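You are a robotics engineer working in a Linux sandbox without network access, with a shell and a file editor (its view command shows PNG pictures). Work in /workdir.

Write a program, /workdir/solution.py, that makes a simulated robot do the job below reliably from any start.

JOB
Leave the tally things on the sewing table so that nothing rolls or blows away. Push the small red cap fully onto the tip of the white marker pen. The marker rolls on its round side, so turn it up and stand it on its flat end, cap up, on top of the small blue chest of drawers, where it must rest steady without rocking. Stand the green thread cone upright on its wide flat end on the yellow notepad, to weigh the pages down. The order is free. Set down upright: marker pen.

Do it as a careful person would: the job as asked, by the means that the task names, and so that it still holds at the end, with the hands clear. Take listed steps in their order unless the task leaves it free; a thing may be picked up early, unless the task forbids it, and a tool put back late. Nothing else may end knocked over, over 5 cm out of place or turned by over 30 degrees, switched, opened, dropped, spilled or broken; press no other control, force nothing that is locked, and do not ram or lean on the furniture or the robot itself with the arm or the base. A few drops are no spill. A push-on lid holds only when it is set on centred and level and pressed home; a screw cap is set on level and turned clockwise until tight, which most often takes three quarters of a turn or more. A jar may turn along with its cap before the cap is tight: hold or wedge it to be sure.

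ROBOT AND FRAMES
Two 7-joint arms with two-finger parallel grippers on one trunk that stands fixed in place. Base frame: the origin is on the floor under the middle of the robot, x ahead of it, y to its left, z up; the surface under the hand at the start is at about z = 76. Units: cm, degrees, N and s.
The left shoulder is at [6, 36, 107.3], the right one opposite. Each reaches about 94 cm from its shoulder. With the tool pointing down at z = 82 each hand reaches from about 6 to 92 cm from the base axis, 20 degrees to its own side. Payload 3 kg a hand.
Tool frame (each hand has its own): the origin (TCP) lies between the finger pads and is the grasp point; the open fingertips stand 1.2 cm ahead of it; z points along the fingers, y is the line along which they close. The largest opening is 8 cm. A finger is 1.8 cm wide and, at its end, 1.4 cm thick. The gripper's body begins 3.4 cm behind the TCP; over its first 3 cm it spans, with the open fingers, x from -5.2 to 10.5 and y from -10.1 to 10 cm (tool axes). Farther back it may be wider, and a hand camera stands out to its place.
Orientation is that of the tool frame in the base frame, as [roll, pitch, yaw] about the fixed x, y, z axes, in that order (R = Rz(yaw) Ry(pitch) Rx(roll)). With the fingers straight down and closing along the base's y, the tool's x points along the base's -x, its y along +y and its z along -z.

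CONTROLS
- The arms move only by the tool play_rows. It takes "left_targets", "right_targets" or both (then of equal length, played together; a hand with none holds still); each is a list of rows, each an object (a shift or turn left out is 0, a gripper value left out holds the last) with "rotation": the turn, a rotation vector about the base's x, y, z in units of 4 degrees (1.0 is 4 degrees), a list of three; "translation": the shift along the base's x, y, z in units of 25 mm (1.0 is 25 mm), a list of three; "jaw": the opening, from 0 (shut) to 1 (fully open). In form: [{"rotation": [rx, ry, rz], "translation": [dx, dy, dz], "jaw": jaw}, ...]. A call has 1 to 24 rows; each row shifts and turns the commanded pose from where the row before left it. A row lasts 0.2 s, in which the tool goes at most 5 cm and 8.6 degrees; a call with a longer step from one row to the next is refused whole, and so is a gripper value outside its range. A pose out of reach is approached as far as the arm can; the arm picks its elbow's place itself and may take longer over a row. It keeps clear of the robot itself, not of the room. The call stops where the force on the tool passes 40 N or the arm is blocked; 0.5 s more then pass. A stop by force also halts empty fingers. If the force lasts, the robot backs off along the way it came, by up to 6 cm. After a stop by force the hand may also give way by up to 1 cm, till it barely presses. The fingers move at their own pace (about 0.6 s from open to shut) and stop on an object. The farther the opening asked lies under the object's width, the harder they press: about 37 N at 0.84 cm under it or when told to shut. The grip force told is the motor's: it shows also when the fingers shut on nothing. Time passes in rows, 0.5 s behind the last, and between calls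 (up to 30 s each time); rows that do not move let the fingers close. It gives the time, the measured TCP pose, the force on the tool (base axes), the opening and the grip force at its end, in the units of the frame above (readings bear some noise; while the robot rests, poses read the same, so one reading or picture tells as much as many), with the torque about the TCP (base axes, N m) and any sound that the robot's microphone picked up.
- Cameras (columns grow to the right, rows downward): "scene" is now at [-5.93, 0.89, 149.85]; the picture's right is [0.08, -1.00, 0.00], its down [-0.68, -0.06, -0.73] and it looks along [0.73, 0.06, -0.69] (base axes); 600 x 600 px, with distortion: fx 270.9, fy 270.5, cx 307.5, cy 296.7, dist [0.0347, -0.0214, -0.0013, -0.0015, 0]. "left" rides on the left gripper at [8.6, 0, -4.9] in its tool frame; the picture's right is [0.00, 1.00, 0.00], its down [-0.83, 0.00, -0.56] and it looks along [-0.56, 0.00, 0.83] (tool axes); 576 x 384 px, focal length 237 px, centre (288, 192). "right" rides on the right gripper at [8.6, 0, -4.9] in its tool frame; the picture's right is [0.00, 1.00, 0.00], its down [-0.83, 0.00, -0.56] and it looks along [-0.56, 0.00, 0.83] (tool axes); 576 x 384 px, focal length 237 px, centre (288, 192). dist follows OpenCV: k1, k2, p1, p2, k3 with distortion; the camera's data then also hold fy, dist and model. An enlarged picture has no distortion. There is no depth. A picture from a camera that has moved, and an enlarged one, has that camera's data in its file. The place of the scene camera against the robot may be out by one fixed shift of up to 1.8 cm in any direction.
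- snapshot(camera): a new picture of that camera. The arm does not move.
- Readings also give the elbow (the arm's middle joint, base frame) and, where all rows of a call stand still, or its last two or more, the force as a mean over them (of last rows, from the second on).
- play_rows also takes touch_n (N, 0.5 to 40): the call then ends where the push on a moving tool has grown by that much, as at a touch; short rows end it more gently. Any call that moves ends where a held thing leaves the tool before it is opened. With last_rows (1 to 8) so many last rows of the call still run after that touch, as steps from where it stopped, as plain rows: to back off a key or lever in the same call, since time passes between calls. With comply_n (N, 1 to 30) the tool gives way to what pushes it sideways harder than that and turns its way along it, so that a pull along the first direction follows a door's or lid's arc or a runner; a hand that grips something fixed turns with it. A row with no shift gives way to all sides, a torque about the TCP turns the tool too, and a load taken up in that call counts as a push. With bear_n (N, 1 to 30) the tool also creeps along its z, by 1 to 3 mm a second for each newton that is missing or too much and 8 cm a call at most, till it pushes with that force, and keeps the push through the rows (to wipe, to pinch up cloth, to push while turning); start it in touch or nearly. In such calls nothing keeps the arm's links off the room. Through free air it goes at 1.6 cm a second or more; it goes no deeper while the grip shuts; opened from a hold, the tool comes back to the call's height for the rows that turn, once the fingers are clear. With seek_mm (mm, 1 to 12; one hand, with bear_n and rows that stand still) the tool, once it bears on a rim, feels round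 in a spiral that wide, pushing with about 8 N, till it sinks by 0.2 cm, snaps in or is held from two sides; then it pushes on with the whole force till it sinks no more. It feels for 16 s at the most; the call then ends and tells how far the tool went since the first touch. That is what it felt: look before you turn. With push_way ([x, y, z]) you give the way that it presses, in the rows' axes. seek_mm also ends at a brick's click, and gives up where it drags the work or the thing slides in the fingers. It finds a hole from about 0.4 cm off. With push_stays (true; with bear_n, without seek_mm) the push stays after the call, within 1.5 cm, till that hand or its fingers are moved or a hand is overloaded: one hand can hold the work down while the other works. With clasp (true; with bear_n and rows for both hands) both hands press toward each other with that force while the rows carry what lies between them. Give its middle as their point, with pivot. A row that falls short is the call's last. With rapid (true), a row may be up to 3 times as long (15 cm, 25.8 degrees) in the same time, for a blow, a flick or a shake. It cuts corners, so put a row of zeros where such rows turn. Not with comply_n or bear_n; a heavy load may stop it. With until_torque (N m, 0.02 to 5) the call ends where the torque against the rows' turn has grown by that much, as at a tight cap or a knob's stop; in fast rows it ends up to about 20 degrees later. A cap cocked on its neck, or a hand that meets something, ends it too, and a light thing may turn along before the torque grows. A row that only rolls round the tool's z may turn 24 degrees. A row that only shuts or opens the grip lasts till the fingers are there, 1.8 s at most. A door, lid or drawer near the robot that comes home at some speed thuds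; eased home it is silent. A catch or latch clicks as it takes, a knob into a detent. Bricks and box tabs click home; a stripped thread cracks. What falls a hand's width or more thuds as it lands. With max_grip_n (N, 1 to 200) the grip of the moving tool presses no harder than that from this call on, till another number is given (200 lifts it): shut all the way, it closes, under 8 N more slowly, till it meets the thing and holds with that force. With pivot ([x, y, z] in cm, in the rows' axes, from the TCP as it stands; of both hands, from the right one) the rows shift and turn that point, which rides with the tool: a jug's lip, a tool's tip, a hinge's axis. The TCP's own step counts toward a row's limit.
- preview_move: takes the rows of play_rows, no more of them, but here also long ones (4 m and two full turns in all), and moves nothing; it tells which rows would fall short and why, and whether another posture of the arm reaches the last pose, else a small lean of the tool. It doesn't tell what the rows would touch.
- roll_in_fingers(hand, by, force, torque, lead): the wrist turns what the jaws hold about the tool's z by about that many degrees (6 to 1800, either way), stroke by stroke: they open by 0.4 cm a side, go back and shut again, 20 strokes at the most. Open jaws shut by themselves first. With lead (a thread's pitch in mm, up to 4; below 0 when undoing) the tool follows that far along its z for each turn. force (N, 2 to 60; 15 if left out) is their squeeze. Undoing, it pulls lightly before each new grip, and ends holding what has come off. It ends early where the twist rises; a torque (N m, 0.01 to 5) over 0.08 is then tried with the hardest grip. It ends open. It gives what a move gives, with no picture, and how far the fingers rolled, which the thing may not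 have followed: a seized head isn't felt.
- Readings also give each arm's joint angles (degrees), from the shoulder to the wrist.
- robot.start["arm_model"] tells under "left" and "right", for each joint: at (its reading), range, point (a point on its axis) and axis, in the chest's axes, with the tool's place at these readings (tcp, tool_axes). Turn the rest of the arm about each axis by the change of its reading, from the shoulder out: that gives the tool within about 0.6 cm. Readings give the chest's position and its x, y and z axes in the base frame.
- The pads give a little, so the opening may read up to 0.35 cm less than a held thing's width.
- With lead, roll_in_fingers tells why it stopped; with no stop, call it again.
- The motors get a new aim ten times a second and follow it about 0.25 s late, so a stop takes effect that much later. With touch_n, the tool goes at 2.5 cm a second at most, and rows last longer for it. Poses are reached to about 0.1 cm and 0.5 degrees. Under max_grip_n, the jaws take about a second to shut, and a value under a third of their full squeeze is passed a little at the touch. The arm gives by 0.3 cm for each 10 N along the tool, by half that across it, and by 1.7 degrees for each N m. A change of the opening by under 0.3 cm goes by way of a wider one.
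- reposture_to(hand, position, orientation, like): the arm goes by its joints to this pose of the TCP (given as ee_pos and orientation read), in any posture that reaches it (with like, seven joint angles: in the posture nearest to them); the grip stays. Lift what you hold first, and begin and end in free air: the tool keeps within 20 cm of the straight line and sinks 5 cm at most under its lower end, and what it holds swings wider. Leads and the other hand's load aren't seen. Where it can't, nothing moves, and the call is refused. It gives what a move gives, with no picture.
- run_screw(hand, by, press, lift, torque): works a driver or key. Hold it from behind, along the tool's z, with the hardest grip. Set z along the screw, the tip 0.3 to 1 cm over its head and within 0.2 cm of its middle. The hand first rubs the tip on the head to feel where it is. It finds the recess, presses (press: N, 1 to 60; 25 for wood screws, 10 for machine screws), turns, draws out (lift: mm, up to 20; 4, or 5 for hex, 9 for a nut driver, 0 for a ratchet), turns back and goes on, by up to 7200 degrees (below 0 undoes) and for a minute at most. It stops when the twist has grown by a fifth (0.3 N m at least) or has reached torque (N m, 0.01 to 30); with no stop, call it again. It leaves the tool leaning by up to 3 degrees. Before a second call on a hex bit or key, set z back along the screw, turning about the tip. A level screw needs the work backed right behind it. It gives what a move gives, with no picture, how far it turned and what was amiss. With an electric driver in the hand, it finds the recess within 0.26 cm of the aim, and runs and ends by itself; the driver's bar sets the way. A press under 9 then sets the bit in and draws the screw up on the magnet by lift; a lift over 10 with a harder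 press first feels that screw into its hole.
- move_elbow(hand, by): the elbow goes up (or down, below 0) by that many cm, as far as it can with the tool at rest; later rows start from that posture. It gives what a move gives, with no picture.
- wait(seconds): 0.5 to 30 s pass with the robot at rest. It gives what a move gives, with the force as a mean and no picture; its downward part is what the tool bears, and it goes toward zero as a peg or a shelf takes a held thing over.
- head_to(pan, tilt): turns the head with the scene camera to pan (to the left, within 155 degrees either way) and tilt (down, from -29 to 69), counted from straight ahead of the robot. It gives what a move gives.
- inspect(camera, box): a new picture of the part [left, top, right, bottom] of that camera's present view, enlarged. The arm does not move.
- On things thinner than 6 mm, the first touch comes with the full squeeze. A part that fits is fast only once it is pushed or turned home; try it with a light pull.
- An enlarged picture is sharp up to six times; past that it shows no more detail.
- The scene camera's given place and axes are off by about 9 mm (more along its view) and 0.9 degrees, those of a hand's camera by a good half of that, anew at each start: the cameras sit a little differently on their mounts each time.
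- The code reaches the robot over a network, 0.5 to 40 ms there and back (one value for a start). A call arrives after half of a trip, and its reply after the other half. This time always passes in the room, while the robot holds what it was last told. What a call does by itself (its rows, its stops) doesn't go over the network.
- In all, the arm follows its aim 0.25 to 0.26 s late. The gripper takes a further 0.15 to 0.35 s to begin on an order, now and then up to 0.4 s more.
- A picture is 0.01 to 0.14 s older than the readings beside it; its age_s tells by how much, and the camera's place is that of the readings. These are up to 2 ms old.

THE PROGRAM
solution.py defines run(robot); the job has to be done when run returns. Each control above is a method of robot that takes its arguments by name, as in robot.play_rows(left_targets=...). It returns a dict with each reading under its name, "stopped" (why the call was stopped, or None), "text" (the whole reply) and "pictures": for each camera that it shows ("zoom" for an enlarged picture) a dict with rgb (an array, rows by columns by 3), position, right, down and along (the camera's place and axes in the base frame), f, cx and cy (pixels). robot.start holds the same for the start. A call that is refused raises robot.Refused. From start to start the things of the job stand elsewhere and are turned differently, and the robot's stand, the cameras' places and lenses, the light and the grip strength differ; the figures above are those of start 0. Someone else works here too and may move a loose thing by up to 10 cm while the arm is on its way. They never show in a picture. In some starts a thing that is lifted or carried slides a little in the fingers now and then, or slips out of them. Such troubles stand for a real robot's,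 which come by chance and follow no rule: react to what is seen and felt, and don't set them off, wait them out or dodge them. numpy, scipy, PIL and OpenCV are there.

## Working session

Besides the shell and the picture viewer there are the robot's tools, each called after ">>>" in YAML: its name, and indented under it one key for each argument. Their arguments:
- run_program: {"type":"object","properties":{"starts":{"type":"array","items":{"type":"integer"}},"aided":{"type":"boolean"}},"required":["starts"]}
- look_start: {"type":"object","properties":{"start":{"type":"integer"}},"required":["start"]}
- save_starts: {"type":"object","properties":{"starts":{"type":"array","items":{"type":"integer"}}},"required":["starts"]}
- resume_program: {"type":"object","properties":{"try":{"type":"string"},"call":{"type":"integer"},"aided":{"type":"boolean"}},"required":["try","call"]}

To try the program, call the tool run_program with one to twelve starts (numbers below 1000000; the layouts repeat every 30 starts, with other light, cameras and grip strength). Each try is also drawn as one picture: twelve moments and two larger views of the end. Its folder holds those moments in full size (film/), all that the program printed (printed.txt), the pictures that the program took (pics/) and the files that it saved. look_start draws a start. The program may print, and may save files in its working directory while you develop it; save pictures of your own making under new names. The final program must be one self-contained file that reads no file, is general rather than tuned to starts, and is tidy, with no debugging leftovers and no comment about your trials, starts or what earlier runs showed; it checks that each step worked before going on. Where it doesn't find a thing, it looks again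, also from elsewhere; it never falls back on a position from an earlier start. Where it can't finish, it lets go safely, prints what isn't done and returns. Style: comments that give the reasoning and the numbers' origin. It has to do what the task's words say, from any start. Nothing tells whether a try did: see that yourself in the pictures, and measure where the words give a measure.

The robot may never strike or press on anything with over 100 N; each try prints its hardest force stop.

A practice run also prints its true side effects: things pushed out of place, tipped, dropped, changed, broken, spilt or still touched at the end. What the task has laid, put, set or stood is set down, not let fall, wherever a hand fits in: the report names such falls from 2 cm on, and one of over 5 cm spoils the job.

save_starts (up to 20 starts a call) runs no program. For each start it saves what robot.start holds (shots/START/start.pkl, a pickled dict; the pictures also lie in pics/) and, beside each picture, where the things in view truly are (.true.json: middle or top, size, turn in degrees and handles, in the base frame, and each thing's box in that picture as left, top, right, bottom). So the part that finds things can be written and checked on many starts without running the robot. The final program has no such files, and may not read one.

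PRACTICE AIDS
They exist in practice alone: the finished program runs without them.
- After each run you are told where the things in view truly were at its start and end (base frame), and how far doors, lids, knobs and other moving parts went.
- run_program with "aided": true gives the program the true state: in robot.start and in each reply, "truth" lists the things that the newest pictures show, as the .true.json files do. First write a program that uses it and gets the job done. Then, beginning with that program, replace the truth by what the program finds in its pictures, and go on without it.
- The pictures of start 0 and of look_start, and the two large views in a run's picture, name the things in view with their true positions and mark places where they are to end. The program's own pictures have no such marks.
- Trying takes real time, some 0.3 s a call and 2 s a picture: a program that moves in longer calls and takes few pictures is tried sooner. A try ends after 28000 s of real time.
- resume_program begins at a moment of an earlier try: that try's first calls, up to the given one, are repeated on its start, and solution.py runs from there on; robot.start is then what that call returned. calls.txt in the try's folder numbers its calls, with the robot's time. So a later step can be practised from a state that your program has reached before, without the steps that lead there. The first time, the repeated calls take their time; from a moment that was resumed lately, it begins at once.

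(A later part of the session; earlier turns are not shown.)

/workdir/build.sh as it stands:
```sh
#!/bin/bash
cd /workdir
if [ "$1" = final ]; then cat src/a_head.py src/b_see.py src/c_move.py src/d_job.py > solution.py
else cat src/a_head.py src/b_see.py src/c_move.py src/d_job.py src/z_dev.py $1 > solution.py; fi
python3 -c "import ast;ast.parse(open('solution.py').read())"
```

```bash
cd /workdir && cat src/d_job.py
```

```text
# ----------------------------------------------------------------------------------- the job

GOOD_FIT = 0.33             # misfit; a right match leaves under 0.2, a wrong one mostly over 0.5
HOVER = 7.0                 # this far back from a grip the thing is in the middle of the picture
LIFT = 2.5                  # a carried thing keeps this far over what it will be set on
HEADINGS = np.arange(-240, 241, 15)
TILTS = (-45, -35, -25, -12, 0, 15, 30, 45, 60, 75)
HOOK_LEAN = 22.0            # leaning so, the cap's low rim passes the neck's top before its high rim lands


@dataclass(frozen=True)
class Grip:
    """How a kind of thing is taken."""
    standing: float         # height on its axis at which it is gripped when it stands
    lying: tuple            # the same when it lies, best first
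    width: float
    opening: float          # with which the fingers come to it


# Standing things are taken high, so that their tops stay off the gripper's body. A lying one is
# taken far enough from its foot for the hand, which is then nearly level, to clear the table.
GRIPS = {CONE: Grip(9.2, (8.5, 7.0), 5.2, 8.0), PEN: Grip(7.0, (5.8, 4.6, 7.0), 1.7, 4.5),
         CAP: Grip(3.3, (3.2,), 1.8, 4.5), CAPPED: Grip(12.05, (6.5, 5.0), 1.7, 4.5)}


def settled(hold):
    """The pose of a thing in the tool once the flat pads have pushed it straight and to their middle."""
    axis = hold[:3, 2]
    on_axis = moved(hold, UP * (-hold[:3, 3] @ axis))
    turn = np.eye(4)
    turn[:3, :3] = Rotation.align_vectors([axis * (1, 0, 1)], [axis])[0].as_matrix()
    return pose(on_axis * (1, 0, 1)) @ turn @ pose(-on_axis) @ hold


def surroundings(shape, matrix, margin):
    """Points round the coloured parts of a thing, for a picture of it."""
    return (moved(matrix, np.vstack(shape.coloured))[:, None] + block(*[(-margin, margin)] * 3)).reshape(-1, 3)


class Job:
    def __init__(self, robot):
        self.link = Link(robot)
        self.arms = [Arm(name, self.link) for name in HANDS]
        self.scene = None
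        self.loose = [CHEST, CONE, PAD, CAP, PEN]       # large things first: they hide the small ones

    # Finding things

    def scene_view(self, picture):
        camera = np.eye(4)
        camera[:3] = np.c_[picture["right"], picture["down"], picture["along"], picture["position"]]
        return View(picture, camera, white_gains(picture))

    def survey(self):
        pictures = self.link.robot.start["pictures"]
        hand_views = [arm.view_of(pictures[arm.name]) for arm in self.arms]
        views = hand_views + [self.scene_view(pictures["scene"])]
        table = find_table(views)
        for pan in (0, 45, -45, 90, -90):
            if table is None:
                self.link.call("head_to", pan=pan, tilt=45)
                views.append(self.scene_view(self.link.call("snapshot", camera="scene")["pictures"]["scene"]))
                table = find_table(views)
        if table is None:
            raise Trouble("the table was not found")
        self.scene = Scene(table)
        for arm, other in zip(self.arms, self.arms[::-1]):
            arm.scene, arm.other = self.scene, other
        for arm, view in zip(self.arms, hand_views):
            self.look(arm, view)

    def look(self, arm, view=None):
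        """Bring what is known of the loose things up to date with what a hand's camera shows."""
        scene, things = self.scene, self.scene.things
        view = view or arm.view_of(arm.snapshot())
        close_ups = {}

        def explains(shape, point):
            gap = view.project(moved(things[shape], shape.middle)) - view.project(point)
            return np.linalg.norm(gap) * view.depth(point) / view.f < 1.5

        def close_up(point):
            pixel = tuple(view.project(point).round())
            if pixel not in close_ups:
                close_ups[pixel] = arm.view_of(arm.close_up(point + block(*[(-2.8, 2.8)] * 3)))
            return close_ups[pixel]

        for shape in self.loose:
            if shape is arm.load:
                continue
            known = scene.agreement(view, shape) if shape in things else None
            patches = scene.patches(view, shape)
            if shape.colour != "red":
                results = [scene.match(view, shape, *patch) for patch in patches]
            elif shape in things and (known is None or any(explains(shape, point) for point, _ in patches)):
                continue
            else:   # a few pixels wide in the whole picture, so each patch that may be it is enlarged
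                results = [scene.match(close_up(point), shape, point, floor) for point, floor in patches
                           if not any(other.colour == "red" and explains(other, point) for other in things)]
            error, matrix = min(results, key=lambda result: result[0], default=(np.inf, None))
            to_beat = GOOD_FIT if shape not in things else 0.12 if known is None else min(known - 0.02, GOOD_FIT)
            if error < to_beat:
                things[shape] = matrix
            elif known is not None and known > 0.7:
                del things[shape]

    def focus(self, arm, shape, picture=None):
        """Measure a thing from close by, where it is thought to be; forget it if it is not there."""
        matrix = self.scene.things.get(shape)
        if matrix is None:
            return False
        view = arm.view_of(picture or arm.close_up(surroundings(shape, matrix, 1.0)))
        point = moved(matrix, shape.middle)
        error, matrix = self.scene.match(view, shape, point, self.scene.floor(point))
        if error < GOOD_FIT:
            self.scene.things[shape] = matrix
        else:
            del self.scene.things[shape]
        return error < GOOD_FIT

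    def nearest_arms(self, point):
        return sorted(self.arms, key=lambda arm: np.linalg.norm(arm.chain.points[0] - point))

    def peer(self, point, side=0):
        """Look at a point from above, from a height at which the hand clears all loose things."""
        facing = heading_of(self.scene.table[:3, 0]) + side
        stances = np.array([(0, 0, 0, facing + turn, 0, tilt) for tilt in (15, 0, 30, -15) for turn in (0, -25, 25, -50, 50)], float)
        for stance in stances:
            camera = tool_pose(stance) @ CAMERA_MOUNT
            sight = camera[:3, :3] @ (0, -0.1, 1)       # a little above the picture's middle, off the fingers
            stance[:3] = point + sight * (TABLE_Z + 27 + camera[2, 3] - point[2]) / sight[2] - camera[:3, 3]
        for arm in self.nearest_arms(point):
            costs = arm.cost(np.stack([np.tile(arm.aim, (len(stances), 1)), stances], 1), arm.reading("joint angles"),
                             8, self.scene.obstacles(), ends_only=True)[0] + np.arange(len(stances)) / 5
            if np.isfinite(costs).any():
                arm.travel(stances[np.argsort(costs)[:min(np.isfinite(costs).sum(), 4)]], 8.0)
                self.look(arm)
                return

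    def need(self, shape):
        """The pose of a thing, after a search over the table if it is not known."""
        for side in (0, -70, 70):
            for x, y in ((14, 22), (14, -24), (32, 22), (34, -24), (14, 4), (48, -20)):
                if shape not in self.scene.things:
                    try:
                        self.peer(moved(self.scene.table, (x, y, 0)), side)
                    except Trouble as trouble:
                        print(f"While looking for the {shape.name}: {trouble}.")
        if shape not in self.scene.things:
            raise Trouble(f"the {shape.name} was not found")
        return self.scene.things[shape]

    def check_hold(self, arm, picture=None):
        """Make sure that the load is still held, and measure how it now sits in the fingers."""
        shape, hold = arm.load, arm.hold
        if arm.opening < GRIPS[shape].width - 0.9:
            raise Trouble(f"the {shape.name} is not in the fingers")
        view = arm.view_of(picture or arm.close_up(surroundings(shape, arm.pose @ hold, 0.7)), with_load=False)
        hidden = view.paint(view.in_hand)
        near = view.paint([surroundings(shape, arm.pose @ hold, 0.9)])
        points = outline(view.mask(shape.colour), hidden | ~near | self_hidden(view, shape, arm.pose @ hold))
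        tool = arm.pose

        def pose_of(x):
            return tool @ pose(x[:3], "YXZ", *x[3:6]) @ hold @ pose((0, 0, 0), "Z", x[6])

        results = []
        for spin in (0, -50, 50) if len(shape.spins) > 1 else (0,):
            # Flat pads let a thing slide along them and turn about the line of the grip, but hardly otherwise.
            if len(points) >= 10:
                matrix = pose_of(fit(view, shape.coloured, points, pose_of, (0, 0, 0, 0, 0, 0, spin),
                                     (0.4, 0.15, 0.4, 4, 1, 1, 30)))
                results.append((misfit(view, shape, matrix, hidden) or np.inf, matrix))
        error, matrix = min(results, key=lambda result: result[0], default=(np.inf, None))
        if error > GOOD_FIT:
            raise Trouble(f"the {shape.name} does not show in the fingers as it should")
        arm.hold = np.linalg.inv(tool) @ matrix

    # Choosing grips and places

    def grips(self, shape, matrix):
        """Stances from which a thing can be gripped, what speaks against each, and where on it they grip."""
        grip = GRIPS[shape]
        if stands(matrix):
            choices = [(grip.standing, heading, tilt, 0) for heading in HEADINGS for tilt in TILTS]
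        else:
            # The camera is on the side of its top, so that it still shows when the thing is turned up.
            # Where room is short the pads may close askew: they then turn the thing into line.
            choices = [(along, heading_of(matrix[:3, 2]) + turn + askew, tilt, 3 * rank + abs(askew) / 2)
                       for rank, along in enumerate(grip.lying) for turn in (-180, 180) for tilt in (-5, -12, -18, -25)
                       for askew in ((0,) if shape is CONE else (0, -12, 12, -24, 24))]
        alongs, headings, tilts, costs = np.array(choices, float).T
        points = moved(matrix, np.outer(alongs, UP))
        # The fingertips reach up to 1.45 cm below the grasp point.
        points[:, 2] = np.maximum(points[:, 2], self.scene.floor(points[0]) + 1.55)
        stances = np.c_[points, headings, 0 * tilts, tilts]
        turns = tool_turns(stances)
        balls = local(matrix, HAND_BALLS[:, :3] @ np.swapaxes(turns, 1, 2) + points[:, None])
        gaps = np.min([prism.distance(balls) - HAND_BALLS[:, 3] for prism in shape.prisms], (0, 2))
        costs[gaps < 0.5] = np.inf
        if shape in (CAP, CAPPED) and stands(matrix):
            # The clip stays off the pads if it points within 35 degrees of the way along them.
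            costs += 12 * (np.abs(turns[..., 1] @ matrix[:3, 0]) > 0.5)
        return stances, costs, alongs

    def reach(self, arm, origins, joints, stances, shape, floor, hook=False):
        """The cost of working at each of some stances, coming from origins, and the joints there."""
        obstacles = self.scene.obstacles(skip=(shape, CHEST) if floor > TABLE_Z + 5 else (shape, PEN) if hook else (shape,))
        away = drawn_back(stances, 1 if hook else HOVER)
        costs, joints = arm.cost(np.stack([np.broadcast_to(origins, away.shape), away], 1), joints,
                                 GRIPS[shape].opening, obstacles, floor=floor, ends_only=True)
        free = np.isfinite(costs)
        if free.any():
            more, joints[free] = arm.cost(np.stack([away, stances], 1)[free], joints[free], GRIPS[shape].opening,
                                          obstacles, floor=floor)
            costs[free] += more
        return costs, joints

    def places(self, arm, origin, joints, shape, hold, spots):
        """Stances that stand a held thing on one of spots [(foot, cost)], best first, with cost and joints."""
        stances = np.array([upright(hold, np.zeros(3), heading) for heading in HEADINGS])
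        stances = np.vstack([shifted(stances, np.tile(foot, (len(stances), 1))) for foot, _ in spots])
        foot = spots[0][0]
        hook = shape is CAP and PEN in self.scene.things and np.linalg.norm(foot - self.neck_top()) < 3
        costs, joints = self.reach(arm, origin, joints, stances, shape, TABLE_Z if hook else foot[2], hook)
        costs += np.repeat([cost for _, cost in spots], len(HEADINGS))
        order = np.argsort(costs)[:np.isfinite(costs).sum()]
        return stances[order], costs[order], joints[order]

    def plan(self, arm, shape, stages):
        """Grips, best first, with which a thing can be stood at a spot of each stage in turn.

        A stage is (spots, height of the thing's origin over the spot).
        """
        matrix = self.scene.things[shape]
        stances, costs, alongs = self.grips(shape, matrix)
        floor = self.scene.floor(moved(matrix, shape.middle))
        more, joints = self.reach(arm, arm.aim, arm.reading("joint angles"), stances, shape, floor)
        costs += more
        totals = np.full(len(stances), np.inf)
        # Where a thing can be put depends on where and at what tilt it is gripped, not on the heading.
        for along, tilt in set(zip(alongs[np.isfinite(costs)], stances[np.isfinite(costs), 5])):
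            alike = (alongs == along) & (stances[:, 5] == tilt)
            best = np.argmin(np.where(alike, costs, np.inf))
            origin, posture, onward = stances[best], joints[best], 0
            for spots, rise in stages:
                if np.isfinite(onward):
                    hold = settled(np.linalg.inv(tool_pose(stances[best])) @ matrix) @ pose(-UP * rise)
                    ends, end_costs, end_joints = self.places(arm, origin, posture, shape, hold, spots)
                    onward += end_costs[0] if len(ends) else np.inf
                    origin, posture = (ends[0], end_joints[0]) if len(ends) else (None, None)
            totals[alike] = costs[alike] + onward
        return stances[np.argsort(totals)[:min(np.isfinite(totals).sum(), 6)]]

    def spots_on(self, base):
        """The middle of the chest or pad, and places round it that are still well in from the edges."""
        matrix, (half_x, half_y, _) = self.need(base), base.prisms[0].half
        offsets = [(x * (half_x - 6), y * (half_y - 6)) for x in (0, -1, 1) for y in (0, -1, 1)]
        return [(moved(matrix, (x, y, base.height)), 2.5 * np.hypot(x, y)) for x, y in offsets]

    def free_spots(self, shape, near):
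        """Places on the table where the pen can stand and be capped."""
        grid = np.array([(x, y, 0) for x in range(5, 35, 2) for y in range(-35, 36, 2)], float)
        feet = moved(self.scene.table, grid)
        room = np.min([prism.distance(local(matrix, feet + 5 * UP))
                       for matrix, prisms in self.scene.obstacles(skip=(shape,)) for prism in prisms], 0)
        edge = np.minimum(grid[:, 0], TABLE_HALF_WIDTH - np.abs(grid[:, 1]))
        costs = 50 * np.exp(-room / 3) + 60 * np.exp(-edge / 3)
        # The level hand needs room behind it, which the front of the table has; and a short way is a safe one.
        costs += grid[:, 0] / 3 + np.linalg.norm(feet - near, axis=1) / 4
        if CAP in self.scene.things:    # the hand that takes the cap is 20 cm wide
            costs += 10 * np.exp((12 - np.linalg.norm(feet - moved(self.scene.things[CAP], CAP.middle), axis=1)) / 2)
        spots = []
        for index in np.argsort(costs):
            foot = feet[index]
            if room[index] > 3 and not self.scene.over(PAD, foot, -3) and len(spots) < 10 and all(
                    np.linalg.norm(foot - other) > 4.5 for other, _ in spots):
                spots.append((foot, costs[index]))
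        return spots

    def neck_top(self):
        return moved(self.scene.things[PEN], UP * NECK_TOP)

    # Taking and setting down

    def take(self, shape, stages):
        """Pick a thing up in a grip that suits the stages that stages() names; returns the arm."""
        width, opening = GRIPS[shape].width, GRIPS[shape].opening
        arrived = None
        for _ in range(5):
            point = moved(self.need(shape), shape.middle)
            onward = stages()
            for arm in self.nearest_arms(point):
                grips = self.plan(arm, shape, onward)
                if len(grips):
                    break
            else:
                raise Trouble(f"no hand can take the {shape.name} where it has to go")
            near = [grip for grip in grips if arm is arrived and np.linalg.norm(grip[3:] - arm.aim[3:]) < 8
                    and np.linalg.norm((drawn_back(grip, HOVER) - arm.aim)[:3]) < 2]
            if near:
                break
            arm.travel(drawn_back(grips, HOVER), opening)
            self.look(arm)
            arrived = arm if self.focus(arm, shape) else None
        else:
            raise Trouble(f"the {shape.name} was never where the last look had shown it")

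        grip = near[0]
        hover = drawn_back(grip, HOVER)
        arm.go([hover])
        if arm.play([grip], cm=0.5, touch_n=4) and np.linalg.norm((arm.aim - grip)[:3]) > 0.4:
            arm.play([hover])
            raise Trouble(f"the fingers touched something on their way to the {shape.name}")
        before = self.scene.things[shape]
        if not self.focus(arm, shape) or np.linalg.norm(moved(self.scene.things[shape], shape.middle) - moved(before, shape.middle)) > 0.7:
            arm.play([hover])
            raise Trouble(f"the {shape.name} was no longer between the fingers")
        arm.grip(0)
        matrix = self.scene.things.pop(shape)
        if abs(arm.opening - width) > 0.7:
            arm.grip(opening)
            arm.play([hover])
            raise Trouble(f"the fingers shut to {arm.opening:.1f} cm, which is not the {shape.name}'s width")
        arm.load, arm.hold = shape, settled(np.linalg.inv(arm.pose) @ matrix)
        arm.go([shifted(arm.aim, UP * LIFT)], cm=1.0)
        self.check_hold(arm)
        return arm

    def bring(self, arm, spots, height):
        """Carry the load to that height over the best of the spots; returns the spot."""
        stances = self.places(arm, arm.aim, arm.reading("joint angles"), arm.load, arm.hold, spots)[0][:8]
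        if not len(stances):
            raise Trouble(f"the {arm.name} hand cannot bring the {arm.load.name} to its place")
        chosen = stances[arm.travel([shifted(stance, UP * height) for stance in stances])]
        return moved(tool_pose(chosen), arm.hold[:3, 3])

    def set_down(self, arm, spots):
        """Stand the load upright on one of the spots that spots() names, let go and draw back."""
        shape = arm.load
        for _ in range(4):
            foot = self.bring(arm, spots(), LIFT)
            self.check_hold(arm)
            self.look(arm)
            if min(np.linalg.norm(foot - other) for other, _ in spots()) < 1.5:
                break
        else:
            raise Trouble(f"the place for the {shape.name} kept changing")
        heading = arm.aim[3]
        arm.go([upright(arm.hold, foot + UP * 1.0, heading)], cm=1.0, degrees=3)
        if not arm.play([upright(arm.hold, foot - UP * 1.2, heading)], cm=0.15, touch_n=2):
            raise Trouble(f"the {shape.name} met no surface where it was to stand")
        self.let_go(arm)
        self.look(arm)
        if not self.focus(arm, shape) or not stands(self.scene.things[shape]):
            raise Trouble(f"the {shape.name} does not stand where it was set down")

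    def let_go(self, arm):
        shape = arm.load
        self.scene.things[shape] = arm.pose @ arm.hold
        arm.load = arm.hold = None
        arm.grip(GRIPS[shape].opening)
        arm.go([drawn_back(arm.aim, HOVER)], cm=1.0)

    # Capping

    def line_up(self, arm):
        """Hold the cap over the pen, and measure both in one picture, so that camera errors cancel."""
        for _ in range(4):
            if not stands(self.need(PEN)):
                raise Trouble("the pen is no longer standing")
            top = self.bring(arm, [(self.neck_top(), 0)], 3.0)
            self.look(arm)
            if PEN in self.scene.things:
                picture = arm.close_up(np.vstack([surroundings(PEN, self.scene.things[PEN], 0.5),
                                                  surroundings(CAP, arm.pose @ arm.hold, 0.3)]))
                self.check_hold(arm, picture)
                if self.focus(arm, PEN, picture) and np.linalg.norm(self.neck_top() - top) < 1.0:
                    return
        raise Trouble("the cap could not be lined up with the pen")

    def slip_on(self, arm):
        """Get the cap's mouth 1 cm down over the neck; returns whether it went.

        The bore is only some 0.3 mm wider than the neck. If a straight try lands on the neck, the
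        cap is leaned, its low rim is hooked round the neck, and it is straightened as it sinks.
        """
        top, heading = self.neck_top(), arm.aim[3]

        def at(rise, aside=0.0, lean=0.0):
            stance = upright(arm.hold, np.zeros(3), heading) + (0, 0, 0, 0, 0, lean)
            mouth = top + moved(pose((0, 0, 0), "Z", heading), (aside, 0, rise))
            return shifted(stance, mouth - moved(tool_pose(stance), arm.hold[:3, 3]))

        def feel(*stances):
            return arm.play(stances, cm=0.15, degrees=3, touch_n=3)

        def mouth_height():
            return moved(arm.pose, arm.hold[:3, 3])[2] - top[2]

        arm.go([at(3.0), at(1.6)], cm=0.7)
        if not feel(at(-1.0)):
            return True
        if mouth_height() < 0.55:    # higher up it stands on the nib, too far off for the hook
            top[2] += mouth_height()
            ways = np.array([[at(0.55), at(0.5, 0.25 * side, HOOK_LEAN * side)] for side in (1, -1)])
            costs = arm.cost(ways, arm.reading("joint angles"), arm.opening, self.scene.obstacles(skip=(PEN,)))[0]
            side = (1, -1)[np.argmin(costs)]
            lean = HOOK_LEAN * side
            arm.go([at(0.55)])
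            if np.isfinite(costs.min()):
                feel(at(0.5, 0.25 * side, lean), at(0.1, 0.25 * side, lean), at(0, -0.3 * side, lean),
                     at(-0.25, -0.3 * side), at(-1.0))
            if mouth_height() < -0.8:
                return True
        arm.go([shifted(arm.aim, UP * 0.6), at(1.6), at(3.0)], cm=0.5, degrees=4)
        return False

    def press_home(self, arm):
        """Push the cap down until it snaps, with the table bearing the pen."""
        foot = self.scene.things[PEN][2, 3]
        for force in (22, 32):
            reply = self.link.call("play_rows", **{arm.name + "_targets": [{}] * 24}, bear_n=force, push_way=[0, 0, -1])
            arm.aim = arm.stance
            print(reply["text"])
            if "snap" in reply["text"]:
                return
        raise Trouble("the cap did not snap home")

    def cap_pen(self):
        """Cap the standing pen and carry it by its cap on to the chest."""
        arm = self.take(CAP, lambda: [([(self.neck_top(), 0)], 0), (self.spots_on(CHEST), BARREL_TOP)])
        for _ in range(5):
            self.line_up(arm)
            if self.slip_on(arm):
                break
        else:
            raise Trouble("the cap would not go over the pen's neck")
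        self.press_home(arm)
        del self.scene.things[PEN]
        self.loose = [CHEST, CONE, PAD, CAPPED]
        arm.load, arm.hold = CAPPED, arm.hold @ pose(-UP * BARREL_TOP)
        arm.go([shifted(arm.aim, UP * LIFT)], cm=1.0)
        self.check_hold(arm)
        self.set_down(arm, lambda: self.spots_on(CHEST))

    # The two errands

    def stands_on(self, shape, base):
        matrix = self.need(shape)
        self.need(base)
        return (stands(matrix) and self.scene.over(base, matrix[:3, 3], 3.5)
                and abs(matrix[2, 3] - TABLE_Z - base.height) < 1)

    def transfer(self, shape, spots):
        self.set_down(self.take(shape, lambda: [(spots(), 0)]), spots)

    def cone_step(self):
        """Do the next thing for the cone; returns True if nothing was left to do."""
        if self.stands_on(CONE, PAD):
            return True
        self.transfer(CONE, lambda: self.spots_on(PAD))
        return False

    def marker_step(self):
        """Do the next thing for the marker; returns True if nothing was left to do."""
        if CAPPED in self.loose:
            if self.stands_on(CAPPED, CHEST):
                return True
            self.transfer(CAPPED, lambda: self.spots_on(CHEST))
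        else:
            self.need(CAP)
            self.need(CHEST)
            if stands(self.need(PEN)):
                self.cap_pen()
            else:
                near = moved(self.scene.things[PEN], PEN.middle)
                self.transfer(PEN, lambda: self.free_spots(PEN, near))
        return False

    def recover(self):
        """After trouble: put down what is still held, and forget where a lost thing was."""
        for arm in self.arms:
            if arm.load and arm.opening < GRIPS[arm.load].width - 0.9:
                arm.load = arm.hold = None
                arm.grip(8.0)
                self.look(arm)
            elif arm.load:
                shape = arm.load
                self.set_down(arm, lambda: self.free_spots(shape, arm.aim[:3]))

    def park(self, arm):
        """Draw a hand back over the table's front edge on its own side, clear of everything."""
        shoulder, facing = arm.chain.points[0], heading_of(self.scene.table[:3, 0])
        arm.travel([np.r_[moved(pose(shoulder * (1, 1, 0), "Z", facing), (ahead, 0, 108)), facing, 0, 0]
                    for ahead in (42, 50, 35)], 8.0)

    def run(self):
        self.survey()
        undone = []
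        for step, text in ((self.cone_step, "the cone does not stand on the notepad"),
                           (self.marker_step, "the marker does not stand capped on the chest")):
            for _ in range(8):
                try:
                    if step():
                        break
                except Trouble as trouble:
                    print(f"Trying again: {trouble}.")
                    self.recover()
            else:
                undone.append(text)
            for arm in self.arms:
                self.park(arm)
        return undone


def run(robot):
    undone = Job(robot).run()
    print("Not done: " + "; ".join(undone) + "." if undone else "Done.")
```

```bash
cd /workdir && cat src/z_dev.py rp.py t_plan.py; ls runs
```

```text
# ======================= DEV HOOKS
import pickle, time, traceback
np.set_printoptions(precision=2, suppress=True, linewidth=200)
_N = {PEN: 'marker pen', CAP: 'marker cap', CHEST: 'small parts chest', CONE: 'green thread cone', PAD: 'tally pad', CAPPED: 'marker pen'}
_LOG = []; _T = {}; _S = {'depth': 0, 'n': 0, 'link': None}
_call = Link.call
def _tcall(self, name, **k):
    r = _call(self, name, **k); _S['n'] += 1; _S['link'] = self
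    for t in r.get('truth') or []: _T[t['name']] = dict(t, when=r.get('time'))
    _LOG.append((name, k, r))
    if r.get('stopped') or 'heard' in r['text'] or 'out of reach' in r['text']:
        print('      #%d' % _S['n'], 'STOP', r.get('stopped'), [l for l in r['text'].split('\n') if 'heard' in l or 'out of reach' in l])
    return r
Link.call = _tcall
def _err(shape, M):
    t = _T.get(_N[shape])
    if M is None or t is None: return 'n/a'
    c = moved(M, UP * (6.1 if shape is CAPPED else shape.height / 2) + (np.array([.17, 0, 0]) if shape is CAP else 0))
    return f"err {c - t['centre']} tilt {np.degrees(np.arccos(np.clip(M[2,2],-1,1))):.1f}/{t['tilt']} at {t['centre']}"
def _wrap(cls, name, after=None):
    f = getattr(cls, name)
    def g(self, *a, **k):
        t0 = time.process_time(); _S['depth'] += 1
        try: r = f(self, *a, **k)
        finally: _S['depth'] -= 1
        print('  ' * _S['depth'] + f"#{_S['n']} {name} {time.process_time() - t0:.1f}s", after(self, r, *a, **k) if after else '')
        return r
    setattr(cls, name, g)
def _hold(arm):
    H = arm.hold; a = H[:3, 2]; s = -H[:3, 3] @ a
    return f"along {s:.2f} off {moved(H, UP * s)} ang {np.degrees(np.arctan2(a[0], -a[2])):.1f} {np.degrees(np.arcsin(a[1])):.1f} clipy {H[1,0]:.2f} open {arm.opening}"
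_wrap(Job, 'look', lambda s, r, arm, view=None: arm.name + ' ' + ' | '.join(f"{sh.name[:5]} {_err(sh, M).split(' tilt')[0]}{'' if stands(M) else 'L'}" for sh, M in s.scene.things.items()))
_wrap(Job, 'focus', lambda s, r, arm, shape, p=None: f"{shape.name} {r} {_err(shape, s.scene.things.get(shape))}")
_wrap(Job, 'check_hold', lambda s, r, arm, p=None: f"{arm.load.name} {_hold(arm)} {_err(arm.load, arm.pose @ arm.hold)}")
_wrap(Job, 'plan', lambda s, r, arm, shape, st: f"{arm.name} {shape.name} {[tuple(np.round(g[[3,5]]).astype(int).tolist()) for g in r]}")
_wrap(Job, 'slip_on', lambda s, r, arm: f"{r} pen {_T.get('marker pen',{}).get('centre')} {_T.get('marker pen',{}).get('tilt')} cap {_T.get('marker cap',{}).get('centre')}")
_wrap(Arm, 'travel', lambda s, r, *a: f"{s.name} #{r} {s.aim} q {np.round(s.reading('joint angles')).astype(int)} t={s.link.readings['time']}")
for _n in ('take', 'set_down', 'press_home', 'peer', 'recover'): _wrap(Job, _n)
_run = run
def run(robot):
    for t in robot.start.get('truth') or []: _T[t['name']] = t
    try: _run(robot)
    except Exception: traceback.print_exc(file=__import__('sys').stdout)
    finally: pickle.dump((robot.start, _LOG), open('log.pkl', 'wb'))
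"""Replay a logged run against the current sources (as far as the calls agree)."""
import pickle,sys,numpy as np
class End(BaseException): pass
class Fake:
    class Refused(Exception): pass
    def __init__(s,d,upto=None):
        s.start,s.log=pickle.load(open(d+'/log.pkl','rb')); s.i=0; s.upto=upto or len(s.log)
    def __getattr__(s,name):
        def f(**k):
            if s.i>=s.upto: raise End()
            n,kk,r=s.log[s.i]
            if n!=name: print('DIVERGED at',s.i,n,name); raise End()
            s.i+=1; return r
        return f
def load(dev=False):
    g={'__name__':'sol'}
    import types; m=types.ModuleType('sol'); sys.modules['sol']=m
    exec(compile(''.join(open('src/'+f).read() for f in ['a_head.py','b_see.py','c_move.py','d_job.py']+['z_dev.py']*dev),'solution.py','exec'),m.__dict__)
    return m
def job_at(d,upto,dev=False):
    m=load(dev); r=Fake(d,upto); j=m.Job(r)
    try: j.run()
    except End: pass
    return m,j
"""Planner test with true poses and a kinematic stand-in for the robot."""
from rp import *
import json,time
np.set_printoptions(precision=0,suppress=True,linewidth=200)
m=load(); globals().update({k:v for k,v in m.__dict__.items() if not k.startswith('__')})
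N={'marker pen':PEN,'marker cap':CAP,'small parts chest':CHEST,'green thread cone':CONE,'tally pad':PAD}
class Rb:
    Refused=KeyError
def setup(s):
    d=pickle.load(open(f'shots/{s}/start.pkl','rb')); r=Rb(); r.start=d; j=Job(r)
    th={}
    for c in('left','right','scene'):
        for t in json.load(open(f'shots/{s}/pics/000_{c}.true.json'))['things']: th[t['name']]=t
    yaw=45 if s==14 else 0
    T=pose(np.array(th['marker cap']['centre'])*[1,1,0]+[0,0,76],'Z',yaw)@pose((-6,-19.8,0))
    j.scene=Scene(T)
    for a,o in zip(j.arms,j.arms[::-1]): a.scene,a.other=j.scene,o
    for n,sh in N.items():
        t=th[n]; M=(pose(t['centre'],'ZY',t['yaw']+90,90) if sh is PEN else pose(t['centre'],'Z',t['yaw']+90*(sh is CAP)))@pose(-UP*sh.height/2)
        if sh is CAP: M=M@pose((-.2,0,0))
        j.scene.things[sh]=M
    return j
OUT=[]
def play(self,stances,opening=None,cm=3.,degrees=7.,**o):
    steps=subdivide(np.vstack([self.aim,stances]),2,6)
    q,miss,_=self.chain.follow(self.reading('joint angles')[None],steps[None])
    self.aim=steps[-1]; T=tool_pose(self.aim); R=self.link.readings
    R[self.name+'_joint angles']=q[0,-1]; R[self.name+'_ee_pos']=T[:3,3]; R[self.name+'_orientation']=Rotation.from_matrix(T[:3,:3]).as_euler('xyz',degrees=True)
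    if opening is not None: R[self.name+'_opening']=opening
    if miss.max()>.5: OUT.append('MISS%.1f'%miss.max())
    if o.get('touch_n')==2:
        self.aim=shifted(self.aim,UP*1.2); R[self.name+'_ee_pos']=self.aim[:3]; return 'touch'
def grip(self,o,**k): self.link.readings[self.name+'_opening']=o or self.width
Arm.play=play; Arm.grip=grip
Job.look=lambda *a:None; Job.check_hold=lambda *a:None; Job.press_home=lambda s,arm:arm.go([shifted(arm.aim,-UP*1.5)]); Arm.close_up=lambda *a:None
def focus(self,arm,shape,p=None): arm.width=GRIPS[shape].width; return True
Job.focus=focus
_t=Arm.travel
def travel(self,goals,opening=None):
    a=self.aim; p=None
    i=_t(self,goals,opening)
    c=self.cost(self.aim[None,None].repeat(2,1),self.reading('joint angles'),self.opening,self.scene.obstacles(),self.load and (self.load,self.hold))[0][0]
    if np.abs(a-self.aim).max()>1 and self.aim[2]!=108: OUT.append(f"{self.name[0]}{'#%d'%i if i else ''}{self.aim[[0,1,3,5]].round().astype(int).tolist()}c{c:.0f}".replace(' ',''))
    return i
Arm.travel=travel
if __name__=='__main__':
  for s in map(int,sys.argv[1:]) if len(sys.argv)>1 else range(30):
    j=setup(s); OUT.clear(); t0=time.time()
    try:
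        j.cone_step(); OUT.append('|'); [j.park(a) for a in j.arms]
        j.marker_step(); OUT.append('|'); j.marker_step(); j.park(j.arms[0]); OUT.append(str(j.marker_step() and j.cone_step()))
    except Trouble as e: OUT.append('TROUBLE '+str(e))
    print(s,' '.join(OUT),'%.0fs'%(time.time()-t0),flush=True)
003_start14
004_start0
005_start0
006_start0
007_start0
008_start0
009_start0
010_start0
011_start0
012_start0
013_start0
014_start0
```

```bash
cd /workdir && ./build.sh && cp -r src src_bak1 && echo ok
```

```text
ok
```

>>> run_program:
  starts: [0]
  aided: true

```text
start 0: the program ran to its end; ended at 138 s after 79 calls; force stops 0; side effects: none; picture: runs/015_start0/film.png
truly, at the start (base frame, cm): marker pen middle [61.9, 25.9, 76.9], turned 124.0 degrees; small parts chest middle [79.3, 28.1, 82.1], turned -99.0 degrees; green thread cone middle [54.9, -26.2, 82.0], turned -90.0 degrees; tally pad middle [77.0, -28.2, 76.4], turned 179.0 degrees; red thread cone middle [73.5, -9.0, 89.0], turned 180.0 degrees; marker cap middle [58.0, 14.8, 78.3], turned 180.0 degrees; upper parts drawer middle [79.2, 27.3, 83.7], slid to 0.0 (shut 0.0, open 11.0); lower parts drawer middle [79.2, 27.3, 77.9], slid to 0.0 (shut 0.0, open 11.0); handwheel middle [88.3, 14.5, 96.2], turned to 0.0 degrees (shut 0.0, open 360.0); stitch length dial middle [96.5, 20.6, 92.8], turned to -15.0 degrees (shut -105.0, open 105.0)
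truly, at the end (base frame, cm): marker pen middle [78.3, 29.6, 94.3], turned -168.0 degrees; small parts chest middle [79.3, 28.1, 82.1], turned -99.0 degrees; green thread cone middle [77.3, -27.7, 82.8], turned -150.0 degrees; tally pad middle [77.0, -28.2, 76.4], turned 179.0 degrees; marker cap middle [78.2, 29.5, 99.3], turned 114.0 degrees; upper parts drawer middle [79.2, 27.3, 83.7], slid to 0.0 (shut 0.0, open 11.0); red thread cone middle [73.5, -9.0, 89.0], turned 180.0 degrees; lower parts drawer middle [79.2, 27.3, 77.9], slid to 0.0 (shut 0.0, open 11.0)
truly, parts that move: upper parts drawer slides from 0 (shut) to 110 (open) mm: 0 at the start, 0 to 0 on the way, 0 at the end; lower parts drawer slides from 0 (shut) to 110 (open) mm: 0 at the start, 0 to 0 on the way, 0 at the end; handwheel turns from 0 (shut) to 360 (open) degrees: 0 at the start, 0 to 0 on the way, 0 at the end; stitch length dial turns from -105 (shut) to 105 (open) degrees: -15 at the start, -15 to -15 on the way, -15 at the end; reverse lever turns from 0 (shut) to 25 (open) degrees: -0 at the start, -0 to -0 on the way, -0 at the end; power switch turns from -40 (shut) to 40 (open) degrees: 40 at the start, 40 to 40 on the way, 40 at the end; bobbin winder latch turns from -35 (shut) to 10 (open) degrees: -35 at the start, -35 to -35 on the way, -35 at the end
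 at [59.0, 27.8, 92.6]
#60 focus 0.2s marker pen True err [-0.07 -0.14  0.  ] tilt 0.0/0 at [59.0, 28.0, 82.1]
      #62 STOP stopped in row 14 (left hand): the force on the tool changed by as much as was asked; the commanded pose now lies on the row's line, as far along as the tool got []
#65 slip_on 0.0s True pen [58.8, 27.7, 82.1] 2 cap [58.8, 27.7, 88.6]
      #66 STOP None ['heard: snap']
time: 120.0
left_ee_pos: [59.13, 27.81, 88.05]
left_orientation: [179.8, 0.1, -119.9]
left_force: [0.3, 1.3, 21.7]
left_mean force: [-1.15, 0.11, 18.37]
left_wrist_torque: [0.09, 0.14, 0.01]
left_opening: 1.62
left_grip_force: 37.4
left_joint angles: [4.0, 15.5, 4.7, 129.7, -2.4, 35.0, 70.6]
left_elbow: [22.32, 34.37, 135.77]
right_ee_pos: [47.95, -36.5, 107.99]
right_orientation: [179.6, -0.1, 179.6]
right_force: [-0.4, 0.6, -0.7]
right_mean force: [0.03, -0.04, -0.05]
right_wrist_torque: [-0.01, -0.02, 0.02]
right_opening: 7.99
right_grip_force: 0.0
right_joint angles: [5.1, -22.6, -5.5, 140.8, -1.9, 61.9, 1.4]
right_elbow: [1.36, -37.08, 139.67]
left joints allow a turn about the tool's z of: [320.0, -50.0]
chest position: [-0.08, -0.04, 107.32]
chest axes: [[1.0, 0.0, 0.0005], [0.0, 1.0, 0.0002], [-0.0005, -0.0002, 1.0]]
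head pan, tilt: [4.9, 43.3]
heard: snap
#66 press_home 0.0s 
#68 check_hold 0.1s capped marker along 12.09 off [ 0.01 -0.02 -0.  ] ang -0.8 -0.3 clipy 0.72 open 1.62 err [ 0.01 -0.09 -0.06] tilt 1.2/1 at [58.8, 27.9, 83.5]
  #69 travel 0.1s left #0 [ 79.29  29.58 102.79   0.    -0.34  -0.82] q [-1 37  8 72 -5 70  8] t=125.4
  #70 check_hold 0.1s capped marker along 12.41 off [ 0.01 -0.04  0.  ] ang 4.3 -0.3 clipy 0.81 open 1.62 err [ 0.51 -0.07 -0.29] tilt 5.2/1 at [79.3, 29.6, 96.9]
  #71 look 0.2s left chest err [-0.08  0.02  0.  ] | notep err [-0.16  0.97  0.  ] | green err [-0.1   0.03  0.  ]
      #73 STOP stopped in row 11 (left hand): the force on the tool changed by as much as was asked; the commanded pose now lies on the row's line, as far along as the tool got []
  #76 look 0.2s left chest err [-0.08  0.02  0.  ] | notep err [-0.16  0.97  0.  ] | green err [-0.1   0.03  0.  ] | cappe err [ 0.96 -0.03 -0.31]
  #77 focus 0.7s capped marker True err [ 0.07 -0.06  0.  ] tilt 0.0/0 at [78.3, 29.6, 94.3]
#77 set_down 1.7s 
#78 travel 0.1s left #0 [ 47.98  35.61 108.    -0.5    0.     0.  ] q [ -6 -22   6 141   3  62  -2] t=137.0
#79 travel 0.0s right #0 [ 47.95 -36.39 108.    -0.5    0.     0.  ] q [  5 -23  -6 141  -2  62   1] t=137.7
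Done.
```

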